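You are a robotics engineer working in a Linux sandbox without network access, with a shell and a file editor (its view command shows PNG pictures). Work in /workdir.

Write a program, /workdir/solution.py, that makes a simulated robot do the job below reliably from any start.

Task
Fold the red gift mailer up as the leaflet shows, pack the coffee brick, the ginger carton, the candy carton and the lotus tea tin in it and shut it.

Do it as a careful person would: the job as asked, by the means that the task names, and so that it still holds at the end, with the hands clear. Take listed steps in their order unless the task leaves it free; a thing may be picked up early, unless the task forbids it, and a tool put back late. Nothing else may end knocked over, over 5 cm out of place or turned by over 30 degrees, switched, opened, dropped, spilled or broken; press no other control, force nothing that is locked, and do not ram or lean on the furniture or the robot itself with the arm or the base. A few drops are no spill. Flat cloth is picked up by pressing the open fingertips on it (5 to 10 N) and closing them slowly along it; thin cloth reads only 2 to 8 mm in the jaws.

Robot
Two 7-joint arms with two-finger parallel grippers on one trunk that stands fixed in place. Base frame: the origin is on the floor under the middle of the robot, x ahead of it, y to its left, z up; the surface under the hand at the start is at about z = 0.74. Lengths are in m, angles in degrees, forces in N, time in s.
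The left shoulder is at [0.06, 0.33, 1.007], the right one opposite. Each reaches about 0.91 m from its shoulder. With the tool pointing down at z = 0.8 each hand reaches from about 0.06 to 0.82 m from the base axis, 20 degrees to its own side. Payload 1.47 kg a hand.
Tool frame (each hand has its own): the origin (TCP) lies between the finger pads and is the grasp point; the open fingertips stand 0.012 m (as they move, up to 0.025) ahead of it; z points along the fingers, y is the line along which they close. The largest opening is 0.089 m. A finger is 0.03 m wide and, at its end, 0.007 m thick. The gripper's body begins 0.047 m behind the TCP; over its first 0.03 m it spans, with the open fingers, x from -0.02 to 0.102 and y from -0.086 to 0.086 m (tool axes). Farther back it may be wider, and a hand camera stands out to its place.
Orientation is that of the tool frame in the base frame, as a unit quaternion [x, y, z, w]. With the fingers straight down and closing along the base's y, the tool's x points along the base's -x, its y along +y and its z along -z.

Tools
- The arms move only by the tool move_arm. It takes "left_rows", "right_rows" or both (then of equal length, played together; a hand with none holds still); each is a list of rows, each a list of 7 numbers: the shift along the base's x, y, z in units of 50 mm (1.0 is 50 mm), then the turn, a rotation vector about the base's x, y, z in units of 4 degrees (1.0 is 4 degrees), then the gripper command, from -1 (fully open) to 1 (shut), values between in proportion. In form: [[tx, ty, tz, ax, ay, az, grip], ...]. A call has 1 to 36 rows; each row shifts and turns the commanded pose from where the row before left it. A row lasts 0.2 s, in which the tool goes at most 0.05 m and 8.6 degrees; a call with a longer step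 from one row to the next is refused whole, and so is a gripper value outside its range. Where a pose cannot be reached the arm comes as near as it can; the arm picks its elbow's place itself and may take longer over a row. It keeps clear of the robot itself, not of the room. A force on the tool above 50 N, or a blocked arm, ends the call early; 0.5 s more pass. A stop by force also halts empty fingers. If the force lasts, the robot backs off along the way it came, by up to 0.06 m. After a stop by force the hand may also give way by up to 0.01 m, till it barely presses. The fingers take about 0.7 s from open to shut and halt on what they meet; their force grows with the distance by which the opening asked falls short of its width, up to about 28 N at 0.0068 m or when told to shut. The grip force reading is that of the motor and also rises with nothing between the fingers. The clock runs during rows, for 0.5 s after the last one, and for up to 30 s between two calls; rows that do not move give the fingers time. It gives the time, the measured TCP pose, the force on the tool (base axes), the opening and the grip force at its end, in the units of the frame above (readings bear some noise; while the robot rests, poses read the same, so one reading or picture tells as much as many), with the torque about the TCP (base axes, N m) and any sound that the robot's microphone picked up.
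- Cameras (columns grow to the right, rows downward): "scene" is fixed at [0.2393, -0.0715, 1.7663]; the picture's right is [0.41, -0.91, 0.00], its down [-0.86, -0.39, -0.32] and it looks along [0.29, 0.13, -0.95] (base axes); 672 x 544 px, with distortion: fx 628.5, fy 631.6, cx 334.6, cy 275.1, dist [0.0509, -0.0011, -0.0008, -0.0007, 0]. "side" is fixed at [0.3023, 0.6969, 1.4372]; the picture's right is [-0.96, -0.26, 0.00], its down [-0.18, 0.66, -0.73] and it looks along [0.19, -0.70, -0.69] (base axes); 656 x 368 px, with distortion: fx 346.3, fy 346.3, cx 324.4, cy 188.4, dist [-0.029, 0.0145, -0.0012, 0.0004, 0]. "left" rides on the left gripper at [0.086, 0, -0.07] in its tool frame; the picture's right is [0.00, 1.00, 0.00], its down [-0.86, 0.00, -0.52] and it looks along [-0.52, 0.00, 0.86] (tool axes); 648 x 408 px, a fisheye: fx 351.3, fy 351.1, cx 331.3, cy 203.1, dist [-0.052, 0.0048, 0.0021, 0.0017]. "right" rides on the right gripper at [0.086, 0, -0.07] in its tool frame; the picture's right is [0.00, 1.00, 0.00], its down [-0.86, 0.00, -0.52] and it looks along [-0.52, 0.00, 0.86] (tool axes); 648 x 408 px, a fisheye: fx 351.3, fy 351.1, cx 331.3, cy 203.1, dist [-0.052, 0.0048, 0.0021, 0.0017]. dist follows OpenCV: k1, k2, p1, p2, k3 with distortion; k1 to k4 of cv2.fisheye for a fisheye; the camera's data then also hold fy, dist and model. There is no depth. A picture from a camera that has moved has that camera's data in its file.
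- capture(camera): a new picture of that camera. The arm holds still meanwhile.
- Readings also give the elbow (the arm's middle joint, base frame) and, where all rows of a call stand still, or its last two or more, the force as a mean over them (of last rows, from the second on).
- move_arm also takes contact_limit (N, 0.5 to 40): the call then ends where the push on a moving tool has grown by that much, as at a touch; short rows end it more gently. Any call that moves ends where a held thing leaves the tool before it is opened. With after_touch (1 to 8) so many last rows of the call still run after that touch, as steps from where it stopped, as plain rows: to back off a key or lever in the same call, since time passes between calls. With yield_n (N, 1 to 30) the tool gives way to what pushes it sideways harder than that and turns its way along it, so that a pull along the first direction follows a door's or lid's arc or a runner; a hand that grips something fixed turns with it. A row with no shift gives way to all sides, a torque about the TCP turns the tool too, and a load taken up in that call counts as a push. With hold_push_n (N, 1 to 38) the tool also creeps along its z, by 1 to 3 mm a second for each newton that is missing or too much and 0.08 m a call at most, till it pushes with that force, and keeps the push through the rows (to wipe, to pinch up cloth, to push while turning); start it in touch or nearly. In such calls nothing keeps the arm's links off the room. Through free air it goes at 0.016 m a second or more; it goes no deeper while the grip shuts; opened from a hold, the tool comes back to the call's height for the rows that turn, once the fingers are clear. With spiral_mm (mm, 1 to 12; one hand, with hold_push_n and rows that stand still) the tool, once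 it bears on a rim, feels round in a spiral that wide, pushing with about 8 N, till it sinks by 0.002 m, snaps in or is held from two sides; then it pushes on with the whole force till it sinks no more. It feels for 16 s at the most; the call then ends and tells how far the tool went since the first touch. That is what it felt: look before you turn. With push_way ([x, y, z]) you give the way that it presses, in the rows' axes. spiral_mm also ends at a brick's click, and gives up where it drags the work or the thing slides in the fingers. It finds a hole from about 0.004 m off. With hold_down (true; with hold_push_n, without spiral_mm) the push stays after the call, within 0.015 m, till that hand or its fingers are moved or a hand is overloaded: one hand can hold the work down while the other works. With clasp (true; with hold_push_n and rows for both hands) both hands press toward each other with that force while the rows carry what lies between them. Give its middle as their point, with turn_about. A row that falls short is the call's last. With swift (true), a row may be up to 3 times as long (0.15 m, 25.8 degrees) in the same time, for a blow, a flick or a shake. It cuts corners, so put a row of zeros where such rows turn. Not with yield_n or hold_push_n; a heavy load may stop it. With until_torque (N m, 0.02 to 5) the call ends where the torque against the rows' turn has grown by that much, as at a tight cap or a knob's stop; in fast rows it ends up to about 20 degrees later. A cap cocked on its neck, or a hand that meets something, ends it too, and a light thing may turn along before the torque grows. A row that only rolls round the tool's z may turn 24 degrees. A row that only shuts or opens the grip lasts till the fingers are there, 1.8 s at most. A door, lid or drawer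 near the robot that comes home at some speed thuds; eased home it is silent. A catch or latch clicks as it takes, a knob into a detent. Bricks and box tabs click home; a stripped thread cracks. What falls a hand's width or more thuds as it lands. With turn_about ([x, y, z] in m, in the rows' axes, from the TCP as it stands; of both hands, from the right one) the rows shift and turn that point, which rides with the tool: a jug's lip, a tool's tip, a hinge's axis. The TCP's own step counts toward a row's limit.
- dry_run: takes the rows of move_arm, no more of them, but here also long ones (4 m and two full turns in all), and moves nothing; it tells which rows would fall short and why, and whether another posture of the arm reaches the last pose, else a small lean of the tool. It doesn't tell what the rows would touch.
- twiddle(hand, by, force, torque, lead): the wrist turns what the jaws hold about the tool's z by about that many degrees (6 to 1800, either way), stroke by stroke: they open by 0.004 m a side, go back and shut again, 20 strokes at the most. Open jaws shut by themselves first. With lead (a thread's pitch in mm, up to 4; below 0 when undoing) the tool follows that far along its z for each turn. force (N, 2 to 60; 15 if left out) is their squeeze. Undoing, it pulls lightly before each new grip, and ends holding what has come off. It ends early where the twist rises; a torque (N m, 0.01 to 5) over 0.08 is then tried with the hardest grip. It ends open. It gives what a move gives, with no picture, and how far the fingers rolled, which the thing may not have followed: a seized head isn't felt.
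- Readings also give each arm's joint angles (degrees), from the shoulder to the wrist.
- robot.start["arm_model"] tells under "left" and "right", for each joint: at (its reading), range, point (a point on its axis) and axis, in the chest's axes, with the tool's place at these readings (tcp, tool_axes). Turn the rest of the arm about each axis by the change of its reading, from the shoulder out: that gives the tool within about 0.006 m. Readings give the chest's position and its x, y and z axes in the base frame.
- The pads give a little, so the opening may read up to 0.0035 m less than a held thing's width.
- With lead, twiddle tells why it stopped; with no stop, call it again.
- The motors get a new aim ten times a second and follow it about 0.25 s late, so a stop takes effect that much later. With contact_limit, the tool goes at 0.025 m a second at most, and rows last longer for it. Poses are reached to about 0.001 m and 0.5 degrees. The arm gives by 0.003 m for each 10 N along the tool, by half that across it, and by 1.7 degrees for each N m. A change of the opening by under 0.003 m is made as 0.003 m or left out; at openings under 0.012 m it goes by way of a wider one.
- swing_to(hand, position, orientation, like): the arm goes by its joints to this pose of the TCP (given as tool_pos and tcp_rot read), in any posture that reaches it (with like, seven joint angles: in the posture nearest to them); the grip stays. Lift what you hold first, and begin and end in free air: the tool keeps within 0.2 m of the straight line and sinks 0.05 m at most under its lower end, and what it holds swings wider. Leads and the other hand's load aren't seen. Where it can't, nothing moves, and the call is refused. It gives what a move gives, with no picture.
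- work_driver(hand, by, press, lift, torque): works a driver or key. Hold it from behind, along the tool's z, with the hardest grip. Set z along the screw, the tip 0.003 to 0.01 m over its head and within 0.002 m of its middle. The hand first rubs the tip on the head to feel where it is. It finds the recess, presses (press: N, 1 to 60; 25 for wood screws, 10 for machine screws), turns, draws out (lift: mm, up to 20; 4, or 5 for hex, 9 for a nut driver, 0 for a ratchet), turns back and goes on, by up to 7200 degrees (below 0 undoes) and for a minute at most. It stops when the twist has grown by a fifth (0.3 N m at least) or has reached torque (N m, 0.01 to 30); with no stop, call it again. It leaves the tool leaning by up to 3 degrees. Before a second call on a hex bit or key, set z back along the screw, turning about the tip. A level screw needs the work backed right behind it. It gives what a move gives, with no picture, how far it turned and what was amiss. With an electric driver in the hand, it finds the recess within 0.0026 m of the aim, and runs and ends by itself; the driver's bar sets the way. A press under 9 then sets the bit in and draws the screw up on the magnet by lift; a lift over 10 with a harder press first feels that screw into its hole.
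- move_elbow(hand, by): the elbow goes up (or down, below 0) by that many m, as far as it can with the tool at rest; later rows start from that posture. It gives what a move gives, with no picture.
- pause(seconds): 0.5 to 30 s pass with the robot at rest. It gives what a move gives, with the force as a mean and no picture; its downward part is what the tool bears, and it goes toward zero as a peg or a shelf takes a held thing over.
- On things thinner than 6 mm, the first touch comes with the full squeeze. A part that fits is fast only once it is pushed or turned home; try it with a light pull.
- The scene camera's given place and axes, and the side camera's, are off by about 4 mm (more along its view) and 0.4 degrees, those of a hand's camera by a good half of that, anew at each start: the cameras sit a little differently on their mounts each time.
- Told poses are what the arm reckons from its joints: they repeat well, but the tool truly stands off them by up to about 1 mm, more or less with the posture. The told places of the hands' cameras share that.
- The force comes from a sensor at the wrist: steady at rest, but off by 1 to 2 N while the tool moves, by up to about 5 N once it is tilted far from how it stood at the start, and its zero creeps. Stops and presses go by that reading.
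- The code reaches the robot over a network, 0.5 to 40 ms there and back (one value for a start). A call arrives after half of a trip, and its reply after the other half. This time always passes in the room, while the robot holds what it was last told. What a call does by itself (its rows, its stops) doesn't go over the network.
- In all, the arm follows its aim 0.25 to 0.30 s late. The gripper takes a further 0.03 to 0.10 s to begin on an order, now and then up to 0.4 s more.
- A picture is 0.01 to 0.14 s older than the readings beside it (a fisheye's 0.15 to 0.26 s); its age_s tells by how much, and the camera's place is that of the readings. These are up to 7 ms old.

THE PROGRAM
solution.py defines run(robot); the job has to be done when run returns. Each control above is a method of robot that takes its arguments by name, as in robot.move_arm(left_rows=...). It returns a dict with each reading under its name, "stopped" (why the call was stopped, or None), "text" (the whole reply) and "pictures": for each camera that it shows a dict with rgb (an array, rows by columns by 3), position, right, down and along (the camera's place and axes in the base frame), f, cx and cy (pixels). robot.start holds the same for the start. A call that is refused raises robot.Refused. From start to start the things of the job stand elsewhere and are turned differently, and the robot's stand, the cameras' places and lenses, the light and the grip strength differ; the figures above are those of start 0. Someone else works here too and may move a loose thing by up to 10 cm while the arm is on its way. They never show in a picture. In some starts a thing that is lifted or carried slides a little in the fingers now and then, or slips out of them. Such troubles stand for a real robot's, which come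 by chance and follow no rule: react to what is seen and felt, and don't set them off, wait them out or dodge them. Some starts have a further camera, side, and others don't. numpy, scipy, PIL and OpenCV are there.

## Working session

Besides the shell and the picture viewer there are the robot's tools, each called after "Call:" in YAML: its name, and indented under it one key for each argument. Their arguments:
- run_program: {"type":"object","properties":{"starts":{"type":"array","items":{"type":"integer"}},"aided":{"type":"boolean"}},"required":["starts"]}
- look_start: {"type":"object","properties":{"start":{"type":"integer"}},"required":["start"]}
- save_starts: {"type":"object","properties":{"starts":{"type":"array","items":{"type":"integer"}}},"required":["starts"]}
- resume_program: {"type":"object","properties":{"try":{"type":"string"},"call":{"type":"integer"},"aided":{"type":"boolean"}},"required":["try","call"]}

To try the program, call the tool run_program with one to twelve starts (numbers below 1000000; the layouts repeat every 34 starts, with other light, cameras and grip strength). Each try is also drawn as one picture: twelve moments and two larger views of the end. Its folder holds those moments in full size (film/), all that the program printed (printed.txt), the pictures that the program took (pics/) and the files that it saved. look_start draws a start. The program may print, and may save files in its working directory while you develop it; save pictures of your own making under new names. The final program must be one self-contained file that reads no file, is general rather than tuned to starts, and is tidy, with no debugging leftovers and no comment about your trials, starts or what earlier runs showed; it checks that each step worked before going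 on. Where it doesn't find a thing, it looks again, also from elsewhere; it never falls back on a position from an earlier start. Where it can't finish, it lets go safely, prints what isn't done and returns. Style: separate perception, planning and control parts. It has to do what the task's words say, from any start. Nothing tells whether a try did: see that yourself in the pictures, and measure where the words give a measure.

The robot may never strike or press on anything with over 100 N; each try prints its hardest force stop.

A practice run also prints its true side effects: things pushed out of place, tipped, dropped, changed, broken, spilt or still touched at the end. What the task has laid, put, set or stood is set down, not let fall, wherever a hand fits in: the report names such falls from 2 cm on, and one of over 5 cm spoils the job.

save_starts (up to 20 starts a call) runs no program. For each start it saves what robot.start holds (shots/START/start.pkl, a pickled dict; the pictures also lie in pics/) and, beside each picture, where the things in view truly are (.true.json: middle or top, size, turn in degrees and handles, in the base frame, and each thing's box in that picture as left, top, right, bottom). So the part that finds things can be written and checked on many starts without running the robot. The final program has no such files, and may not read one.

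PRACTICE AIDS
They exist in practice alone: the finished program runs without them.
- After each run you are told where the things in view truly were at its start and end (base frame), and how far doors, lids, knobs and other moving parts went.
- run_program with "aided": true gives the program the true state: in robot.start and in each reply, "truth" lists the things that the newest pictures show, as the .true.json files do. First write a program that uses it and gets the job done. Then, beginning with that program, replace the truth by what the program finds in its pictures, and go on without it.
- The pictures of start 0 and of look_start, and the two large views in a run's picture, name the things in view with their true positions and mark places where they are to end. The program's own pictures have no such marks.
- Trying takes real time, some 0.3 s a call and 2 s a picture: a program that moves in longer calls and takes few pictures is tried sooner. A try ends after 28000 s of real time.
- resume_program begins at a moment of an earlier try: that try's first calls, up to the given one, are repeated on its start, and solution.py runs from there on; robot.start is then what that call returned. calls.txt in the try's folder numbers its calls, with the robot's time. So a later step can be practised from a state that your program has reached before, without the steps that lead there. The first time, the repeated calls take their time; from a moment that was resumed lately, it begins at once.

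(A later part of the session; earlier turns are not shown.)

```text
truly, parts that move: red gift mailer left back ear turns from 90 (shut) to 0 (open) degrees: 0 at the start, -1.1 to 154 on the way, 89.5 at the end; red gift mailer left lid wing turns from 90 (shut) to 0 (open) degrees: 0 at the start, 0 to 92.5 on the way, 88.9 at the end; red gift mailer left outer wall turns from 90 (shut) to 0 (open) degrees: -0 at the start, -0.3 to 90.5 on the way, 89.5 at the end; red gift mailer back wall turns from 90 (shut) to 0 (open) degrees: -0 at the start, -0.8 to 109 on the way, 91.2 at the end; red gift mailer left wall top turns from 90 (shut) to 0 (open) degrees: 0 at the start, 0 to 98.2 on the way, 88.4 at the end; red gift mailer right inner wall turns from 90 (shut) to 0 (open) degrees: 0 at the start, 0 to 110.1 on the way, 89.2 at the end; red gift mailer lid turns from 90 (shut) to 0 (open) degrees: -0 at the start, -27.9 to 91 on the way, 91 at the end; red gift mailer left inner wall turns from 90 (shut) to 0 (open) degrees: 0 at the start, 0 to 109.7 on the way, 90.9 at the end
The mailer is folded, packed and shut.

start 167: the program ran to its end; ended at 582 s after 389 calls; force stops 0; side effects: none; picture: runs/083_start167/film.png
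truly, at the start (base frame, m): red gift mailer middle [0.525, 0.094, 0.741], turned -87.0 degrees; coffee brick middle [0.708, 0.323, 0.753], turned 153.0 degrees; red gift mailer inside top [0.529, 0.094, 0.743], turned -87.0 degrees; ginger carton middle [0.732, 0.448, 0.752], turned 174.0 degrees; candy carton middle [0.417, -0.236, 0.751], turned -43.0 degrees; lotus tea tin middle [0.708, -0.386, 0.753], turned -97.0 degrees; red gift mailer right front ear middle [0.442, -0.037, 0.741], turned to -0.0 degrees (shut 90.0, open 0.0); red gift mailer right inner wall middle [0.535, -0.104, 0.741], turned to 0.0 degrees (shut 90.0, open 0.0); red gift mailer right wall top middle [0.533, -0.072, 0.741], turned to 0.0 degrees (shut 90.0, open 0.0); red gift mailer right outer wall middle [0.531, -0.039, 0.741], turned to -0.0 degrees (shut 90.0, open 0.0); red gift mailer right back ear middle [0.62, -0.028, 0.741], turned to 0.0 degrees (shut 90.0, open 0.0); red gift mailer front wall middle [0.435, 0.09, 0.741], turned to 0.0 degrees (shut 90.0, open 0.0); red gift mailer left front ear middle [0.43, 0.216, 0.741], turned to -0.0 degrees (shut 90.0, open 0.0); red gift mailer left wall top middle [0.516, 0.26, 0.741], turned to 0.0 degrees (shut 90.0, open 0.0); red gift mailer left outer wall middle [0.518, 0.227, 0.741], turned to -0.0 degrees (shut 90.0, open 0.0); red gift mailer left inner wall middle [0.515, 0.292, 0.741], turned to 0.0 degrees (shut 90.0, open 0.0)
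truly, at the end (base frame, m): red gift mailer middle [0.537, 0.0, 0.741], turned -90.0 degrees; coffee brick middle [0.51, 0.036, 0.756], turned 90.0 degrees; red gift mailer inside top [0.541, 0.0, 0.743], turned -90.0 degrees; ginger carton middle [0.571, -0.037, 0.755], turned 90.0 degrees; candy carton middle [0.518, -0.048, 0.754], turned -90.0 degrees; lotus tea tin middle [0.567, 0.048, 0.756], turned -32.0 degrees; red gift mailer right wall top middle [0.537, -0.1, 0.8], turned to 91.7 degrees (shut 90.0, open 0.0); red gift mailer left wall top middle [0.537, 0.1, 0.8], turned to 92.7 degrees (shut 90.0, open 0.0); red gift mailer right front ear middle [0.503, -0.1, 0.77], turned to 89.5 degrees (shut 90.0, open 0.0); red gift mailer left front ear middle [0.503, 0.1, 0.77], turned to 89.5 degrees (shut 90.0, open 0.0); red gift mailer right outer wall middle [0.537, -0.103, 0.771], turned to 89.5 degrees (shut 90.0, open 0.0); red gift mailer left outer wall middle [0.537, 0.104, 0.771], turned to 89.5 degrees (shut 90.0, open 0.0); red gift mailer right lid wing middle [0.537, -0.092, 0.776], turned to 88.9 degrees (shut 90.0, open 0.0); red gift mailer left lid wing middle [0.537, 0.092, 0.776], turned to 88.9 degrees (shut 90.0, open 0.0); red gift mailer right inner wall middle [0.537, -0.096, 0.771], turned to 87.6 degrees (shut 90.0, open 0.0); red gift mailer left inner wall middle [0.537, 0.096, 0.771], turned to 86.6 degrees (shut 90.0, open 0.0)
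truly, parts that move: red gift mailer right front ear turns from 90 (shut) to 0 (open) degrees: -0 at the start, -29.2 to 154.5 on the way, 89.5 at the end; red gift mailer right inner wall turns from 90 (shut) to 0 (open) degrees: 0 at the start, 0 to 109.4 on the way, 87.6 at the end; red gift mailer right wall top turns from 90 (shut) to 0 (open) degrees: 0 at the start, 0 to 98.3 on the way, 91.7 at the end; red gift mailer right outer wall turns from 90 (shut) to 0 (open) degrees: -0 at the start, -0 to 90.5 on the way, 89.5 at the end; red gift mailer right back ear turns from 90 (shut) to 0 (open) degrees: 0 at the start, -5.7 to 153.7 on the way, 89.5 at the end; red gift mailer front wall turns from 90 (shut) to 0 (open) degrees: 0 at the start, 0 to 138.7 on the way, 89.2 at the end; red gift mailer left front ear turns from 90 (shut) to 0 (open) degrees: -0 at the start, -6 to 156.4 on the way, 89.5 at the end; red gift mailer left wall top turns from 90 (shut) to 0 (open) degrees: 0 at the start, 0 to 98.7 on the way, 92.7 at the end
The lotus tea tin slipped out of the fingers.
The mailer is folded, packed and shut.
```

```bash
cd /workdir && cat dev/ends.py; python dev/ends.py 083; ls runs/083_start137/pics | grep png | tail -22 | tr '\n' ' '
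```

```text
import sys,glob,json,os,numpy as np
from PIL import Image,ImageDraw
def crop(f,pt,half,size=190):
    j=json.load(open(f[:-4]+'.json')); j=j.get('camera',j) if isinstance(j.get('camera'),dict) else j
    d=np.array(pt)-j['position']; x,y,z=(d@np.array(j[k]) for k in('right','down','along')); F=j.get('f',j.get('fx'))
    r=np.hypot(x,y); s=np.arctan2(r,z)/r if j.get('model')=='fisheye' else 1/z
    u,v=j['cx']+F*x*s,j['cy']+F*y*s
    return Image.open(f).convert('RGB').crop((u-half,v-half*.8,u+half,v+half*.8)).resize((size,int(size*.8)),Image.LANCZOS)
D=sorted(glob.glob(f'runs/{sys.argv[1]}_start*'),key=lambda d:int(d.split('start')[1]))
W,H=190,152; im=Image.new('RGB',(W*6,H*((len(D)+1)//2)))
for i,d in enumerate(D):
    sc=sorted(glob.glob(d+'/pics/*_scene.png')); le=sorted(glob.glob(d+'/pics/*_left.png')); ri=sorted(glob.glob(d+'/pics/*_right.png'))
    for k,(f,h) in enumerate(((ri[-2],95),(le[-1],130),(ri[-1],130))):
        c=crop(f,(0.536,0,0.775),h); c=c.rotate(180) if k else c
        im.paste(c,(W*(3*(i%2)+k),H*(i//2)))
    ImageDraw.Draw(im).text((W*3*(i%2)+3,H*(i//2)+3),d.split('start')[1],fill='white')
im.save('view/ends.png')
306_left.png 313_right.png 318_right.png 319_left.png 320_scene.png 327_right.png 333_left.png 339_left.png 340_right.png 341_scene.png 348_left.png 354_right.png 360_right.png 361_left.png 362_scene.png 369_right.png 374_left.png 375_right.png 376_scene.png 426_left.png 427_right.png 428_scene.png 
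```

View /workdir/view/ends.png

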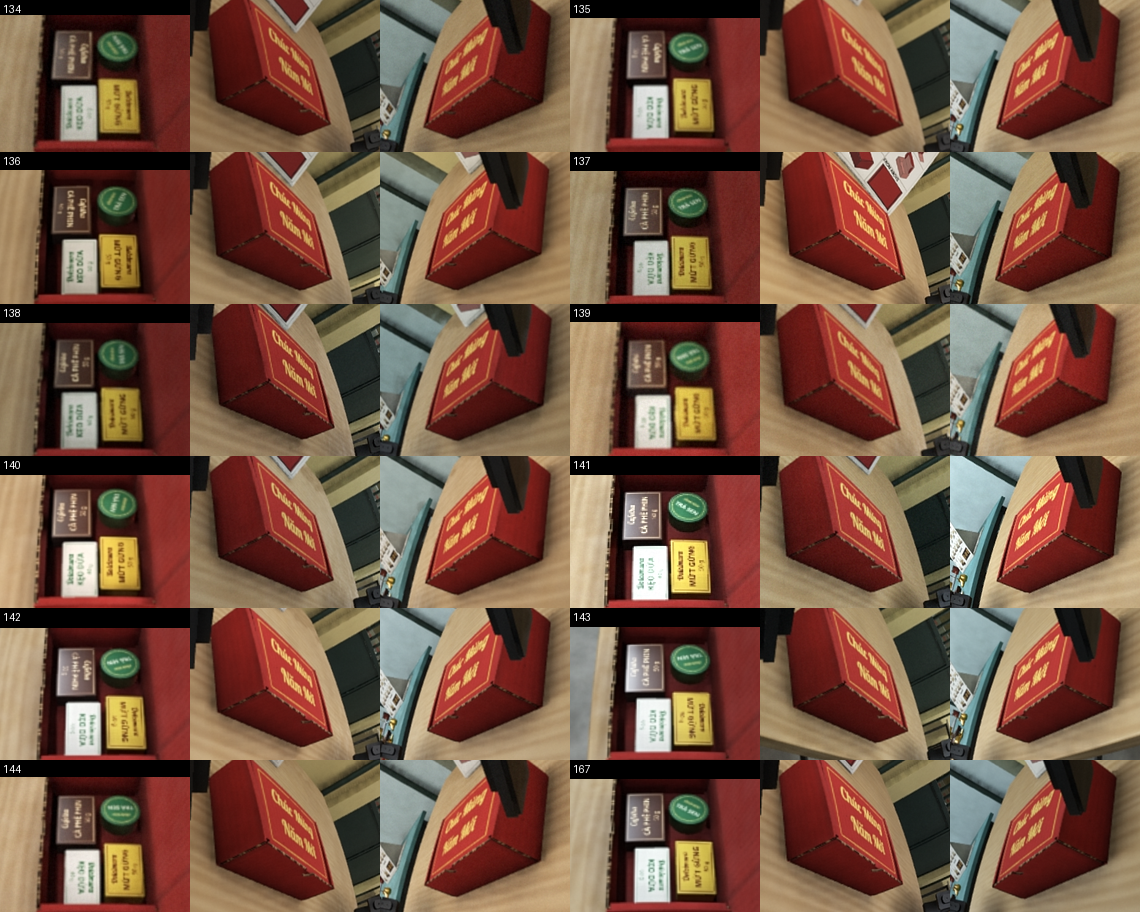

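View /workdir/runs/083_start137/film.png

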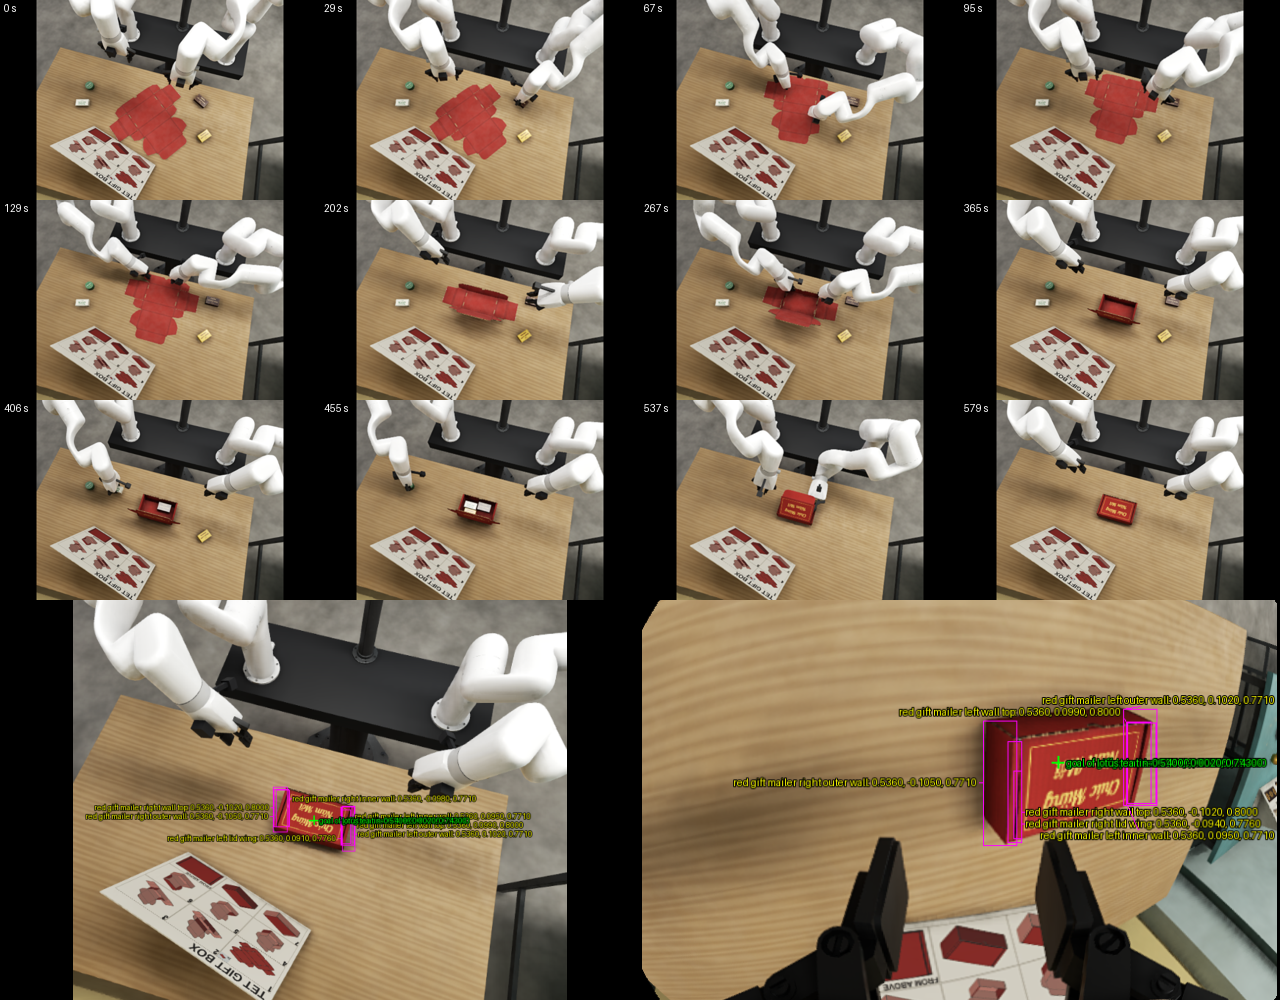

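Call:
run_program:
  starts: [145,146,147,148,149,150,151,152,153,154,155]

```text
start 145: the program ran to its end; ended at 594 s after 388 calls; force stops 0; side effects: none; picture: runs/084_start145/film.png
truly, at the start (base frame, m): red gift mailer middle [0.517, -0.008, 0.741], turned -39.0 degrees; coffee brick middle [0.388, 0.251, 0.753], turned 142.0 degrees; red gift mailer inside top [0.519, -0.005, 0.743], turned -39.0 degrees; ginger carton middle [0.587, 0.307, 0.752], turned 41.0 degrees; candy carton middle [0.387, -0.316, 0.751], turned -176.0 degrees; lotus tea tin middle [0.43, -0.499, 0.753], turned 173.0 degrees; red gift mailer right front ear middle [0.56, -0.157, 0.741], turned to -0.0 degrees (shut 90.0, open 0.0); red gift mailer left back ear middle [0.474, 0.141, 0.741], turned to 0.0 degrees (shut 90.0, open 0.0); red gift mailer left wall top middle [0.388, 0.096, 0.741], turned to 0.0 degrees (shut 90.0, open 0.0); red gift mailer left inner wall middle [0.363, 0.116, 0.741], turned to 0.0 degrees (shut 90.0, open 0.0); red gift mailer left outer wall middle [0.413, 0.075, 0.741], turned to -0.0 degrees (shut 90.0, open 0.0); red gift mailer left lid wing middle [0.541, 0.203, 0.741], turned to 0.0 degrees (shut 90.0, open 0.0); red gift mailer front wall middle [0.461, -0.078, 0.741], turned to 0.0 degrees (shut 90.0, open 0.0); red gift mailer right outer wall middle [0.62, -0.092, 0.741], turned to -0.0 degrees (shut 90.0, open 0.0); red gift mailer right wall top middle [0.646, -0.112, 0.741], turned to 0.0 degrees (shut 90.0, open 0.0); red gift mailer back wall middle [0.573, 0.062, 0.741], turned to -0.0 degrees (shut 90.0, open 0.0)
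truly, at the end (base frame, m): red gift mailer middle [0.537, 0.001, 0.741], turned -90.0 degrees; coffee brick middle [0.508, 0.036, 0.756], turned 89.0 degrees; red gift mailer inside top [0.541, 0.001, 0.743], turned -90.0 degrees; ginger carton middle [0.565, -0.038, 0.755], turned -90.0 degrees; candy carton middle [0.519, -0.046, 0.754], turned 89.0 degrees; red gift mailer right wall top middle [0.536, -0.099, 0.8], turned to 91.9 degrees (shut 90.0, open 0.0); red gift mailer left wall top middle [0.537, 0.102, 0.8], turned to 90.7 degrees (shut 90.0, open 0.0); red gift mailer right front ear middle [0.502, -0.098, 0.77], turned to 89.5 degrees (shut 90.0, open 0.0); red gift mailer left front ear middle [0.503, 0.102, 0.77], turned to 89.5 degrees (shut 90.0, open 0.0); red gift mailer right outer wall middle [0.536, -0.102, 0.771], turned to 89.5 degrees (shut 90.0, open 0.0); red gift mailer left outer wall middle [0.537, 0.105, 0.771], turned to 89.5 degrees (shut 90.0, open 0.0); red gift mailer right lid wing middle [0.536, -0.091, 0.776], turned to 88.9 degrees (shut 90.0, open 0.0); red gift mailer left lid wing middle [0.537, 0.094, 0.776], turned to 88.9 degrees (shut 90.0, open 0.0); red gift mailer right inner wall middle [0.536, -0.095, 0.771], turned to 87.4 degrees (shut 90.0, open 0.0); red gift mailer left inner wall middle [0.537, 0.098, 0.771], turned to 88.6 degrees (shut 90.0, open 0.0); red gift mailer right back ear middle [0.569, -0.099, 0.769], turned to 89.5 degrees (shut 90.0, open 0.0)
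truly, parts that move: red gift mailer right front ear turns from 90 (shut) to 0 (open) degrees: -0 at the start, -28.4 to 155.1 on the way, 89.5 at the end; red gift mailer left back ear turns from 90 (shut) to 0 (open) degrees: 0 at the start, -1 to 151.7 on the way, 89.5 at the end; red gift mailer left wall top turns from 90 (shut) to 0 (open) degrees: 0 at the start, 0 to 98 on the way, 90.7 at the end; red gift mailer left inner wall turns from 90 (shut) to 0 (open) degrees: 0 at the start, 0 to 110 on the way, 88.6 at the end; red gift mailer left outer wall turns from 90 (shut) to 0 (open) degrees: -0 at the start, -0 to 90.5 on the way, 89.5 at the end; red gift mailer left lid wing turns from 90 (shut) to 0 (open) degrees: 0 at the start, -0.8 to 93 on the way, 88.9 at the end; red gift mailer front wall turns from 90 (shut) to 0 (open) degrees: 0 at the start, 0 to 139.5 on the way, 89.2 at the end; red gift mailer right outer wall turns from 90 (shut) to 0 (open) degrees: -0 at the start, -0 to 90.5 on the way, 89.5 at the end
The mailer is folded, packed and shut.

start 146: the program ran to its end; ended at 625 s after 416 calls; force stops 0; side effects: none; picture: runs/084_start146/film.png
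truly, at the start (base frame, m): red gift mailer middle [0.52, -0.029, 0.741], turned -30.0 degrees; coffee brick middle [0.481, 0.298, 0.753], turned -79.0 degrees; red gift mailer inside top [0.522, -0.026, 0.743], turned -30.0 degrees; ginger carton middle [0.66, 0.321, 0.752], turned 59.0 degrees; candy carton middle [0.393, -0.296, 0.751], turned 51.0 degrees; lotus tea tin middle [0.557, -0.276, 0.753], turned 126.0 degrees; red gift mailer left lid wing middle [0.51, 0.183, 0.741], turned to 0.0 degrees (shut 90.0, open 0.0); red gift mailer left back ear middle [0.453, 0.111, 0.741], turned to 0.0 degrees (shut 90.0, open 0.0); red gift mailer left inner wall middle [0.347, 0.069, 0.741], turned to 0.0 degrees (shut 90.0, open 0.0); red gift mailer left wall top middle [0.375, 0.053, 0.741], turned to 0.0 degrees (shut 90.0, open 0.0); red gift mailer left outer wall middle [0.404, 0.037, 0.741], turned to -0.0 degrees (shut 90.0, open 0.0); red gift mailer front wall middle [0.475, -0.107, 0.741], turned to 0.0 degrees (shut 90.0, open 0.0); red gift mailer lid middle [0.608, 0.126, 0.741], turned to -0.0 degrees (shut 90.0, open 0.0); red gift mailer left front ear middle [0.365, -0.043, 0.741], turned to -0.0 degrees (shut 90.0, open 0.0); red gift mailer right front ear middle [0.586, -0.169, 0.741], turned to -0.0 degrees (shut 90.0, open 0.0); red gift mailer back wall middle [0.564, 0.049, 0.741], turned to -0.0 degrees (shut 90.0, open 0.0)
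truly, at the end (base frame, m): red gift mailer middle [0.538, -0.003, 0.741], turned -90.0 degrees; coffee brick middle [0.511, 0.033, 0.756], turned -90.0 degrees; red gift mailer inside top [0.542, -0.003, 0.743], turned -90.0 degrees; ginger carton middle [0.567, -0.042, 0.755], turned -90.0 degrees; candy carton middle [0.516, -0.054, 0.754], turned 89.0 degrees; lotus tea tin middle [0.565, 0.043, 0.756], turned 165.0 degrees; red gift mailer right wall top middle [0.537, -0.103, 0.801], turned to 88.8 degrees (shut 90.0, open 0.0); red gift mailer left wall top middle [0.538, 0.097, 0.8], turned to 92.7 degrees (shut 90.0, open 0.0); red gift mailer right front ear middle [0.503, -0.103, 0.77], turned to 89.5 degrees (shut 90.0, open 0.0); red gift mailer left front ear middle [0.504, 0.098, 0.77], turned to 89.5 degrees (shut 90.0, open 0.0); red gift mailer right outer wall middle [0.537, -0.106, 0.771], turned to 89.5 degrees (shut 90.0, open 0.0); red gift mailer left outer wall middle [0.538, 0.101, 0.771], turned to 89.5 degrees (shut 90.0, open 0.0); red gift mailer right lid wing middle [0.537, -0.095, 0.776], turned to 88.9 degrees (shut 90.0, open 0.0); red gift mailer left lid wing middle [0.538, 0.09, 0.776], turned to 88.9 degrees (shut 90.0, open 0.0); red gift mailer right inner wall middle [0.537, -0.099, 0.772], turned to 90.5 degrees (shut 90.0, open 0.0); red gift mailer left inner wall middle [0.538, 0.094, 0.771], turned to 86.6 degrees (shut 90.0, open 0.0)
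truly, parts that move: red gift mailer left lid wing turns from 90 (shut) to 0 (open) degrees: 0 at the start, 0 to 92.2 on the way, 88.9 at the end; red gift mailer left back ear turns from 90 (shut) to 0 (open) degrees: 0 at the start, -1 to 155.6 on the way, 89.5 at the end; red gift mailer left inner wall turns from 90 (shut) to 0 (open) degrees: 0 at the start, 0 to 109.8 on the way, 86.6 at the end; red gift mailer left wall top turns from 90 (shut) to 0 (open) degrees: 0 at the start, 0 to 98.1 on the way, 92.7 at the end; red gift mailer left outer wall turns from 90 (shut) to 0 (open) degrees: -0 at the start, -0.2 to 90.5 on the way, 89.5 at the end; red gift mailer front wall turns from 90 (shut) to 0 (open) degrees: 0 at the start, 0 to 139.6 on the way, 89.2 at the end; red gift mailer lid turns from 90 (shut) to 0 (open) degrees: -0 at the start, -28 to 91.1 on the way, 91.1 at the end; red gift mailer left front ear turns from 90 (shut) to 0 (open) degrees: -0 at the start, -7 to 156.4 on the way, 89.5 at the end
The lotus tea tin slipped out of the fingers.
The mailer is folded, packed and shut.

start 147: the program ran to its end; ended at 652 s after 431 calls; force stops 0; side effects: none; picture: runs/084_start147/film.png
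truly, at the start (base frame, m): red gift mailer middle [0.447, -0.144, 0.741], turned 33.0 degrees; coffee brick middle [0.42, 0.233, 0.753], turned -145.0 degrees; red gift mailer inside top [0.445, -0.14, 0.743], turned 33.0 degrees; ginger carton middle [0.741, 0.198, 0.752], turned -171.0 degrees; candy carton middle [0.598, -0.376, 0.751], turned 107.0 degrees; lotus tea tin middle [0.448, -0.45, 0.753], turned 167.0 degrees; red gift mailer right lid wing middle [0.443, 0.069, 0.741], turned to 0.0 degrees (shut 90.0, open 0.0); red gift mailer front wall middle [0.496, -0.219, 0.741], turned to 0.0 degrees (shut 90.0, open 0.0); red gift mailer left front ear middle [0.389, -0.287, 0.741], turned to -0.0 degrees (shut 90.0, open 0.0); red gift mailer right back ear middle [0.504, 0.0, 0.741], turned to 0.0 degrees (shut 90.0, open 0.0); red gift mailer lid middle [0.349, 0.006, 0.741], turned to -0.0 degrees (shut 90.0, open 0.0); red gift mailer tuck flap middle [0.302, 0.077, 0.741], turned to -0.0 degrees (shut 90.0, open 0.0); red gift mailer right front ear middle [0.601, -0.148, 0.741], turned to -0.0 degrees (shut 90.0, open 0.0); red gift mailer back wall middle [0.397, -0.068, 0.741], turned to -0.0 degrees (shut 90.0, open 0.0); red gift mailer left outer wall middle [0.336, -0.216, 0.741], turned to -0.0 degrees (shut 90.0, open 0.0); red gift mailer right outer wall middle [0.558, -0.071, 0.741], turned to -0.0 degrees (shut 90.0, open 0.0)
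truly, at the end (base frame, m): red gift mailer middle [0.537, 0.001, 0.741], turned -90.0 degrees; coffee brick middle [0.51, 0.036, 0.756], turned -90.0 degrees; red gift mailer inside top [0.541, 0.001, 0.743], turned -90.0 degrees; ginger carton middle [0.568, -0.037, 0.755], turned -90.0 degrees; candy carton middle [0.52, -0.048, 0.754], turned 90.0 degrees; lotus tea tin middle [0.568, 0.048, 0.756], turned -134.0 degrees; red gift mailer right wall top middle [0.537, -0.099, 0.8], turned to 91.9 degrees (shut 90.0, open 0.0); red gift mailer left wall top middle [0.538, 0.101, 0.8], turned to 92.7 degrees (shut 90.0, open 0.0); red gift mailer right front ear middle [0.503, -0.099, 0.77], turned to 89.5 degrees (shut 90.0, open 0.0); red gift mailer left front ear middle [0.504, 0.101, 0.77], turned to 89.5 degrees (shut 90.0, open 0.0); red gift mailer right outer wall middle [0.537, -0.103, 0.771], turned to 89.5 degrees (shut 90.0, open 0.0); red gift mailer left outer wall middle [0.538, 0.105, 0.771], turned to 89.5 degrees (shut 90.0, open 0.0); red gift mailer right lid wing middle [0.537, -0.091, 0.776], turned to 88.9 degrees (shut 90.0, open 0.0); red gift mailer left lid wing middle [0.538, 0.093, 0.776], turned to 88.9 degrees (shut 90.0, open 0.0); red gift mailer right inner wall middle [0.537, -0.095, 0.771], turned to 87.4 degrees (shut 90.0, open 0.0); red gift mailer left inner wall middle [0.538, 0.097, 0.771], turned to 86.6 degrees (shut 90.0, open 0.0)
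truly, parts that move: red gift mailer right lid wing turns from 90 (shut) to 0 (open) degrees: 0 at the start, 0 to 91.6 on the way, 88.9 at the end; red gift mailer front wall turns from 90 (shut) to 0 (open) degrees: 0 at the start, 0 to 139.5 on the way, 89.2 at the end; red gift mailer left front ear turns from 90 (shut) to 0 (open) degrees: -0 at the start, -6.8 to 157.6 on the way, 89.5 at the end; red gift mailer right back ear turns from 90 (shut) to 0 (open) degrees: 0 at the start, -3.6 to 152 on the way, 89.5 at the end; red gift mailer lid turns from 90 (shut) to 0 (open) degrees: -0 at the start, -26.8 to 91.1 on the way, 91.1 at the end; red gift mailer tuck flap turns from 90 (shut) to 0 (open) degrees: -0 at the start, -0.1 to 115.6 on the way, 88.5 at the end; red gift mailer right front ear turns from 90 (shut) to 0 (open) degrees: -0 at the start, -29.7 to 155.8 on the way, 89.5 at the end; red gift mailer back wall turns from 90 (shut) to 0 (open) degrees: -0 at the start, -0.8 to 106.8 on the way, 91.2 at the end
The mailer is folded, packed and shut.

start 148: the program ran to its end; ended at 626 s after 411 calls; force stops 0; side effects: none; picture: runs/084_start148/film.png
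truly, at the start (base frame, m): red gift mailer middle [0.46, -0.071, 0.741], turned -56.0 degrees; coffee brick middle [0.492, 0.305, 0.753], turned -157.0 degrees; red gift mailer inside top [0.463, -0.069, 0.743], turned -56.0 degrees; ginger carton middle [0.364, 0.209, 0.752], turned -158.0 degrees; candy carton middle [0.297, -0.385, 0.751], turned -113.0 degrees; lotus tea tin middle [0.499, -0.377, 0.753], turned 34.0 degrees; red gift mailer left back ear middle [0.463, 0.083, 0.741], turned to 0.0 degrees (shut 90.0, open 0.0); red gift mailer left wall top middle [0.368, 0.067, 0.741], turned to 0.0 degrees (shut 90.0, open 0.0); red gift mailer left lid wing middle [0.546, 0.123, 0.741], turned to 0.0 degrees (shut 90.0, open 0.0); red gift mailer left inner wall middle [0.35, 0.094, 0.741], turned to 0.0 degrees (shut 90.0, open 0.0); red gift mailer left outer wall middle [0.386, 0.039, 0.741], turned to -0.0 degrees (shut 90.0, open 0.0); red gift mailer back wall middle [0.535, -0.021, 0.741], turned to -0.0 degrees (shut 90.0, open 0.0); red gift mailer lid middle [0.608, 0.027, 0.741], turned to -0.0 degrees (shut 90.0, open 0.0); red gift mailer left front ear middle [0.315, -0.015, 0.741], turned to -0.0 degrees (shut 90.0, open 0.0); red gift mailer right front ear middle [0.456, -0.226, 0.741], turned to -0.0 degrees (shut 90.0, open 0.0); red gift mailer front wall middle [0.385, -0.121, 0.741], turned to 0.0 degrees (shut 90.0, open 0.0)
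truly, at the end (base frame, m): red gift mailer middle [0.537, 0.002, 0.741], turned -90.0 degrees; coffee brick middle [0.511, 0.037, 0.756], turned -90.0 degrees; red gift mailer inside top [0.541, 0.002, 0.743], turned -90.0 degrees; ginger carton middle [0.569, -0.037, 0.755], turned -90.0 degrees; candy carton middle [0.518, -0.047, 0.754], turned -90.0 degrees; lotus tea tin middle [0.566, 0.05, 0.756], turned -26.0 degrees; red gift mailer right wall top middle [0.537, -0.099, 0.8], turned to 91.5 degrees (shut 90.0, open 0.0); red gift mailer left wall top middle [0.536, 0.102, 0.8], turned to 92.8 degrees (shut 90.0, open 0.0); red gift mailer right front ear middle [0.503, -0.099, 0.77], turned to 89.5 degrees (shut 90.0, open 0.0); red gift mailer left front ear middle [0.502, 0.101, 0.77], turned to 89.5 degrees (shut 90.0, open 0.0); red gift mailer right outer wall middle [0.537, -0.102, 0.771], turned to 89.5 degrees (shut 90.0, open 0.0); red gift mailer left outer wall middle [0.536, 0.105, 0.771], turned to 89.5 degrees (shut 90.0, open 0.0); red gift mailer right lid wing middle [0.537, -0.091, 0.776], turned to 88.9 degrees (shut 90.0, open 0.0); red gift mailer left lid wing middle [0.536, 0.094, 0.776], turned to 88.9 degrees (shut 90.0, open 0.0); red gift mailer right inner wall middle [0.537, -0.095, 0.771], turned to 87.8 degrees (shut 90.0, open 0.0); red gift mailer left inner wall middle [0.536, 0.098, 0.771], turned to 86.5 degrees (shut 90.0, open 0.0)
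truly, parts that move: red gift mailer left back ear turns from 90 (shut) to 0 (open) degrees: 0 at the start, -1.1 to 154.2 on the way, 89.5 at the end; red gift mailer left wall top turns from 90 (shut) to 0 (open) degrees: 0 at the start, 0 to 98.3 on the way, 92.8 at the end; red gift mailer left lid wing turns from 90 (shut) to 0 (open) degrees: 0 at the start, -0.3 to 91.6 on the way, 88.9 at the end; red gift mailer left inner wall turns from 90 (shut) to 0 (open) degrees: 0 at the start, 0 to 109.5 on the way, 86.5 at the end; red gift mailer left outer wall turns from 90 (shut) to 0 (open) degrees: -0 at the start, -0.3 to 90.5 on the way, 89.5 at the end; red gift mailer back wall turns from 90 (shut) to 0 (open) degrees: -0 at the start, -0.8 to 105.2 on the way, 91.2 at the end; red gift mailer lid turns from 90 (shut) to 0 (open) degrees: -0 at the start, -27.2 to 91.1 on the way, 91.1 at the end; red gift mailer left front ear turns from 90 (shut) to 0 (open) degrees: -0 at the start, -6.3 to 157.9 on the way, 89.5 at the end
The mailer is folded, packed and shut.

start 149: the program ran to its end; ended at 627 s after 411 calls; force stops 0; side effects: none; picture: runs/084_start149/film.png
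truly, at the start (base frame, m): red gift mailer middle [0.579, 0.069, 0.741], turned -78.0 degrees; coffee brick middle [0.506, 0.425, 0.753], turned -146.0 degrees; red gift mailer inside top [0.583, 0.07, 0.743], turned -78.0 degrees; ginger carton middle [0.634, 0.311, 0.752], turned 118.0 degrees; candy carton middle [0.679, -0.194, 0.751], turned -67.0 degrees; lotus tea tin middle [0.556, -0.263, 0.753], turned -24.0 degrees; red gift mailer left front ear middle [0.466, 0.174, 0.741], turned to -0.0 degrees (shut 90.0, open 0.0); red gift mailer left inner wall middle [0.537, 0.263, 0.741], turned to 0.0 degrees (shut 90.0, open 0.0); red gift mailer left wall top middle [0.544, 0.231, 0.741], turned to 0.0 degrees (shut 90.0, open 0.0); red gift mailer left outer wall middle [0.551, 0.199, 0.741], turned to -0.0 degrees (shut 90.0, open 0.0); red gift mailer left back ear middle [0.639, 0.212, 0.741], turned to 0.0 degrees (shut 90.0, open 0.0); red gift mailer front wall middle [0.492, 0.05, 0.741], turned to 0.0 degrees (shut 90.0, open 0.0); red gift mailer back wall middle [0.667, 0.088, 0.741], turned to -0.0 degrees (shut 90.0, open 0.0); red gift mailer left lid wing middle [0.731, 0.218, 0.741], turned to 0.0 degrees (shut 90.0, open 0.0); red gift mailer lid middle [0.754, 0.107, 0.741], turned to -0.0 degrees (shut 90.0, open 0.0); red gift mailer right front ear middle [0.52, -0.074, 0.741], turned to -0.0 degrees (shut 90.0, open 0.0)
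truly, at the end (base frame, m): red gift mailer middle [0.537, -0.001, 0.741], turned -90.0 degrees; coffee brick middle [0.51, 0.034, 0.756], turned 90.0 degrees; red gift mailer inside top [0.541, -0.001, 0.743], turned -90.0 degrees; ginger carton middle [0.568, -0.041, 0.755], turned 90.0 degrees; candy carton middle [0.517, -0.049, 0.754], turned -91.0 degrees; lotus tea tin middle [0.568, 0.045, 0.756], turned -85.0 degrees; red gift mailer right wall top middle [0.536, -0.102, 0.8], turned to 92.2 degrees (shut 90.0, open 0.0); red gift mailer left wall top middle [0.537, 0.099, 0.8], turned to 92.7 degrees (shut 90.0, open 0.0); red gift mailer right front ear middle [0.502, -0.101, 0.77], turned to 89.5 degrees (shut 90.0, open 0.0); red gift mailer left front ear middle [0.504, 0.099, 0.77], turned to 89.5 degrees (shut 90.0, open 0.0); red gift mailer right outer wall middle [0.536, -0.105, 0.771], turned to 89.5 degrees (shut 90.0, open 0.0); red gift mailer right lid wing middle [0.536, -0.094, 0.776], turned to 88.9 degrees (shut 90.0, open 0.0); red gift mailer left outer wall middle [0.538, 0.102, 0.771], turned to 89.5 degrees (shut 90.0, open 0.0); red gift mailer left lid wing middle [0.538, 0.091, 0.776], turned to 88.9 degrees (shut 90.0, open 0.0); red gift mailer right inner wall middle [0.536, -0.098, 0.771], turned to 87.1 degrees (shut 90.0, open 0.0); red gift mailer left inner wall middle [0.537, 0.095, 0.771], turned to 86.6 degrees (shut 90.0, open 0.0)
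truly, parts that move: red gift mailer left front ear turns from 90 (shut) to 0 (open) degrees: -0 at the start, -6.9 to 157.2 on the way, 89.5 at the end; red gift mailer left inner wall turns from 90 (shut) to 0 (open) degrees: 0 at the start, 0 to 109.4 on the way, 86.6 at the end; red gift mailer left wall top turns from 90 (shut) to 0 (open) degrees: 0 at the start, 0 to 98.2 on the way, 92.7 at the end; red gift mailer left outer wall turns from 90 (shut) to 0 (open) degrees: -0 at the start, -0.2 to 90.5 on the way, 89.5 at the end; red gift mailer left back ear turns from 90 (shut) to 0 (open) degrees: 0 at the start, -1 to 153.4 on the way, 89.5 at the end; red gift mailer front wall turns from 90 (shut) to 0 (open) degrees: 0 at the start, 0 to 139.6 on the way, 89.3 at the end; red gift mailer back wall turns from 90 (shut) to 0 (open) degrees: -0 at the start, -0.8 to 105.2 on the way, 91.1 at the end; red gift mailer left lid wing turns from 90 (shut) to 0 (open) degrees: 0 at the start, -0.1 to 92.1 on the way, 88.9 at the end
The coffee brick slipped out of the fingers.
The mailer is folded, packed and shut.

start 150: the program ran to its end; ended at 654 s after 441 calls; force stops 0; side effects: none; picture: runs/084_start150/film.png
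truly, at the start (base frame, m): red gift mailer middle [0.586, -0.164, 0.741], turned 12.0 degrees; coffee brick middle [0.655, 0.185, 0.753], turned -91.0 degrees; red gift mailer inside top [0.586, -0.16, 0.743], turned 12.0 degrees; ginger carton middle [0.421, 0.185, 0.752], turned -165.0 degrees; candy carton middle [0.411, -0.457, 0.751], turned -121.0 degrees; lotus tea tin middle [0.388, -0.312, 0.753], turned 17.0 degrees; red gift mailer left front ear middle [0.481, -0.277, 0.741], turned to -0.0 degrees (shut 90.0, open 0.0); red gift mailer front wall middle [0.605, -0.252, 0.741], turned to 0.0 degrees (shut 90.0, open 0.0); red gift mailer left outer wall middle [0.456, -0.192, 0.741], turned to -0.0 degrees (shut 90.0, open 0.0); red gift mailer left wall top middle [0.424, -0.199, 0.741], turned to 0.0 degrees (shut 90.0, open 0.0); red gift mailer left inner wall middle [0.393, -0.205, 0.741], turned to 0.0 degrees (shut 90.0, open 0.0); red gift mailer left lid wing middle [0.438, -0.012, 0.741], turned to 0.0 degrees (shut 90.0, open 0.0); red gift mailer tuck flap middle [0.532, 0.093, 0.741], turned to -0.0 degrees (shut 90.0, open 0.0); red gift mailer lid middle [0.549, 0.01, 0.741], turned to -0.0 degrees (shut 90.0, open 0.0); red gift mailer left back ear middle [0.444, -0.104, 0.741], turned to 0.0 degrees (shut 90.0, open 0.0); red gift mailer right front ear middle [0.729, -0.225, 0.741], turned to -0.0 degrees (shut 90.0, open 0.0)
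truly, at the end (base frame, m): red gift mailer middle [0.539, 0.001, 0.741], turned -90.0 degrees; coffee brick middle [0.512, 0.037, 0.756], turned -90.0 degrees; red gift mailer inside top [0.543, 0.001, 0.743], turned -90.0 degrees; ginger carton middle [0.569, -0.038, 0.755], turned -90.0 degrees; candy carton middle [0.52, -0.047, 0.754], turned -91.0 degrees; lotus tea tin middle [0.57, 0.05, 0.756], turned 77.0 degrees; red gift mailer right wall top middle [0.538, -0.099, 0.8], turned to 91.4 degrees (shut 90.0, open 0.0); red gift mailer left wall top middle [0.54, 0.102, 0.8], turned to 90.9 degrees (shut 90.0, open 0.0); red gift mailer right front ear middle [0.504, -0.098, 0.77], turned to 89.5 degrees (shut 90.0, open 0.0); red gift mailer left front ear middle [0.506, 0.102, 0.77], turned to 89.5 degrees (shut 90.0, open 0.0); red gift mailer right outer wall middle [0.538, -0.102, 0.771], turned to 89.5 degrees (shut 90.0, open 0.0); red gift mailer left outer wall middle [0.54, 0.105, 0.771], turned to 89.5 degrees (shut 90.0, open 0.0); red gift mailer right lid wing middle [0.538, -0.091, 0.776], turned to 88.9 degrees (shut 90.0, open 0.0); red gift mailer left lid wing middle [0.54, 0.094, 0.776], turned to 88.9 degrees (shut 90.0, open 0.0); red gift mailer right inner wall middle [0.538, -0.095, 0.771], turned to 87.9 degrees (shut 90.0, open 0.0); red gift mailer left inner wall middle [0.54, 0.098, 0.771], turned to 88.4 degrees (shut 90.0, open 0.0)
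truly, parts that move: red gift mailer left front ear turns from 90 (shut) to 0 (open) degrees: -0 at the start, -6.7 to 158.5 on the way, 89.5 at the end; red gift mailer front wall turns from 90 (shut) to 0 (open) degrees: 0 at the start, 0 to 139.4 on the way, 89.2 at the end; red gift mailer left outer wall turns from 90 (shut) to 0 (open) degrees: -0 at the start, -0 to 90.4 on the way, 89.5 at the end; red gift mailer left wall top turns from 90 (shut) to 0 (open) degrees: 0 at the start, 0 to 98.1 on the way, 90.9 at the end; red gift mailer left inner wall turns from 90 (shut) to 0 (open) degrees: 0 at the start, 0 to 110.4 on the way, 88.4 at the end; red gift mailer left lid wing turns from 90 (shut) to 0 (open) degrees: 0 at the start, -0.5 to 92 on the way, 88.9 at the end; red gift mailer tuck flap turns from 90 (shut) to 0 (open) degrees: -0 at the start, -0 to 118.6 on the way, 88.4 at the end; red gift mailer lid turns from 90 (shut) to 0 (open) degrees: -0 at the start, -28.8 to 91.1 on the way, 91.1 at the end
The ginger carton slipped out of the fingers.
The mailer is folded, packed and shut.

start 151: the program ran to its end; ended at 618 s after 409 calls; force stops 0; side effects: none; picture: runs/084_start151/film.png
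truly, at the start (base frame, m): red gift mailer middle [0.598, 0.066, 0.741], turned 34.0 degrees; coffee brick middle [0.364, 0.371, 0.753], turned 51.0 degrees; red gift mailer inside top [0.596, 0.07, 0.743], turned 34.0 degrees; ginger carton middle [0.727, 0.305, 0.752], turned -166.0 degrees; candy carton middle [0.521, -0.43, 0.751], turned 95.0 degrees; lotus tea tin middle [0.495, -0.255, 0.753], turned -162.0 degrees; red gift mailer left inner wall middle [0.435, -0.046, 0.741], turned to 0.0 degrees (shut 90.0, open 0.0); red gift mailer left wall top middle [0.461, -0.027, 0.741], turned to 0.0 degrees (shut 90.0, open 0.0); red gift mailer left lid wing middle [0.403, 0.15, 0.741], turned to 0.0 degrees (shut 90.0, open 0.0); red gift mailer left front ear middle [0.544, -0.078, 0.741], turned to -0.0 degrees (shut 90.0, open 0.0); red gift mailer left outer wall middle [0.488, -0.009, 0.741], turned to -0.0 degrees (shut 90.0, open 0.0); red gift mailer lid middle [0.497, 0.214, 0.741], turned to -0.0 degrees (shut 90.0, open 0.0); red gift mailer tuck flap middle [0.449, 0.284, 0.741], turned to -0.0 degrees (shut 90.0, open 0.0); red gift mailer left back ear middle [0.443, 0.068, 0.741], turned to 0.0 degrees (shut 90.0, open 0.0); red gift mailer back wall middle [0.547, 0.141, 0.741], turned to -0.0 degrees (shut 90.0, open 0.0); red gift mailer right lid wing middle [0.591, 0.279, 0.741], turned to 0.0 degrees (shut 90.0, open 0.0)
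truly, at the end (base frame, m): red gift mailer middle [0.537, 0.0, 0.741], turned -90.0 degrees; coffee brick middle [0.51, 0.036, 0.756], turned -90.0 degrees; red gift mailer inside top [0.541, 0.0, 0.743], turned -90.0 degrees; ginger carton middle [0.569, -0.04, 0.755], turned 89.0 degrees; candy carton middle [0.518, -0.047, 0.754], turned 90.0 degrees; lotus tea tin middle [0.564, 0.049, 0.756], turned 138.0 degrees; red gift mailer right wall top middle [0.537, -0.1, 0.8], turned to 91.9 degrees (shut 90.0, open 0.0); red gift mailer left wall top middle [0.536, 0.1, 0.8], turned to 91.5 degrees (shut 90.0, open 0.0); red gift mailer right front ear middle [0.503, -0.1, 0.77], turned to 89.5 degrees (shut 90.0, open 0.0); red gift mailer left front ear middle [0.502, 0.1, 0.77], turned to 89.5 degrees (shut 90.0, open 0.0); red gift mailer right outer wall middle [0.537, -0.103, 0.771], turned to 89.5 degrees (shut 90.0, open 0.0); red gift mailer left outer wall middle [0.536, 0.104, 0.771], turned to 89.5 degrees (shut 90.0, open 0.0); red gift mailer right lid wing middle [0.537, -0.092, 0.776], turned to 88.9 degrees (shut 90.0, open 0.0); red gift mailer left lid wing middle [0.536, 0.093, 0.776], turned to 88.9 degrees (shut 90.0, open 0.0); red gift mailer right inner wall middle [0.537, -0.096, 0.771], turned to 87.4 degrees (shut 90.0, open 0.0); red gift mailer left inner wall middle [0.536, 0.097, 0.771], turned to 87.8 degrees (shut 90.0, open 0.0)
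truly, parts that move: red gift mailer left inner wall turns from 90 (shut) to 0 (open) degrees: 0 at the start, 0 to 109.5 on the way, 87.8 at the end; red gift mailer left wall top turns from 90 (shut) to 0 (open) degrees: 0 at the start, 0 to 98.1 on the way, 91.5 at the end; red gift mailer left lid wing turns from 90 (shut) to 0 (open) degrees: 0 at the start, -0.5 to 92 on the way, 88.9 at the end; red gift mailer left front ear turns from 90 (shut) to 0 (open) degrees: -0 at the start, -6.7 to 158.1 on the way, 89.5 at the end; red gift mailer left outer wall turns from 90 (shut) to 0 (open) degrees: -0 at the start, -0.2 to 90.5 on the way, 89.5 at the end; red gift mailer lid turns from 90 (shut) to 0 (open) degrees: -0 at the start, -28.7 to 91 on the way, 91 at the end; red gift mailer tuck flap turns from 90 (shut) to 0 (open) degrees: -0 at the start, -0.1 to 117.9 on the way, 88.5 at the end; red gift mailer left back ear turns from 90 (shut) to 0 (open) degrees: 0 at the start, -1.1 to 153.2 on the way, 89.5 at the end
The mailer is folded, packed and shut.

start 152: the program ran to its end; ended at 1186 s after 828 calls; force stops 0; side effects: none; picture: runs/084_start152/film.png
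truly, at the start (base frame, m): red gift mailer middle [0.518, 0.045, 0.741], turned 1.0 degrees; coffee brick middle [0.37, 0.478, 0.753], turned -95.0 degrees; red gift mailer inside top [0.518, 0.049, 0.743], turned 1.0 degrees; ginger carton middle [0.731, 0.316, 0.752], turned -78.0 degrees; candy carton middle [0.612, -0.134, 0.751], turned -17.0 degrees; lotus tea tin middle [0.55, -0.296, 0.753], turned -163.0 degrees; red gift mailer tuck flap middle [0.512, 0.308, 0.741], turned to -0.0 degrees (shut 90.0, open 0.0); red gift mailer lid middle [0.514, 0.224, 0.741], turned to -0.0 degrees (shut 90.0, open 0.0); red gift mailer left lid wing middle [0.4, 0.222, 0.741], turned to 0.0 degrees (shut 90.0, open 0.0); red gift mailer right lid wing middle [0.627, 0.227, 0.741], turned to 0.0 degrees (shut 90.0, open 0.0); red gift mailer front wall middle [0.52, -0.045, 0.741], turned to 0.0 degrees (shut 90.0, open 0.0); red gift mailer back wall middle [0.516, 0.135, 0.741], turned to -0.0 degrees (shut 90.0, open 0.0); red gift mailer left front ear middle [0.393, -0.047, 0.741], turned to -0.0 degrees (shut 90.0, open 0.0); red gift mailer left back ear middle [0.389, 0.131, 0.741], turned to 0.0 degrees (shut 90.0, open 0.0); red gift mailer right back ear middle [0.642, 0.137, 0.741], turned to 0.0 degrees (shut 90.0, open 0.0); red gift mailer left outer wall middle [0.385, 0.042, 0.741], turned to -0.0 degrees (shut 90.0, open 0.0)
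truly, at the end (base frame, m): red gift mailer middle [0.544, -0.091, 0.741], turned -80.0 degrees; coffee brick middle [0.514, -0.066, 0.756], turned -80.0 degrees; red gift mailer inside top [0.548, -0.09, 0.743], turned -80.0 degrees; ginger carton middle [0.581, -0.144, 0.755], turned -82.0 degrees; candy carton middle [0.533, -0.149, 0.754], turned -86.0 degrees; lotus tea tin middle [0.566, -0.038, 0.756], turned 149.0 degrees; red gift mailer left lid wing middle [0.595, 0.033, 0.86], turned to -0.1 degrees (shut 90.0, open 0.0); red gift mailer tuck flap middle [0.628, -0.076, 0.942], turned to 0.0 degrees (shut 90.0, open 0.0); red gift mailer lid middle [0.614, -0.079, 0.859], turned to -9.6 degrees (shut 90.0, open 0.0); red gift mailer left wall top middle [0.527, 0.008, 0.8], turned to 92.7 degrees (shut 90.0, open 0.0); red gift mailer right lid wing middle [0.634, -0.191, 0.86], turned to -1.4 degrees (shut 90.0, open 0.0); red gift mailer left back ear middle [0.561, 0.014, 0.77], turned to 89.5 degrees (shut 90.0, open 0.0); red gift mailer left outer wall middle [0.527, 0.011, 0.771], turned to 89.5 degrees (shut 90.0, open 0.0); red gift mailer left inner wall middle [0.528, 0.004, 0.771], turned to 86.6 degrees (shut 90.0, open 0.0); red gift mailer left front ear middle [0.495, 0.002, 0.769], turned to 89.5 degrees (shut 90.0, open 0.0); red gift mailer back wall middle [0.604, -0.08, 0.771], turned to 89.8 degrees (shut 90.0, open 0.0)
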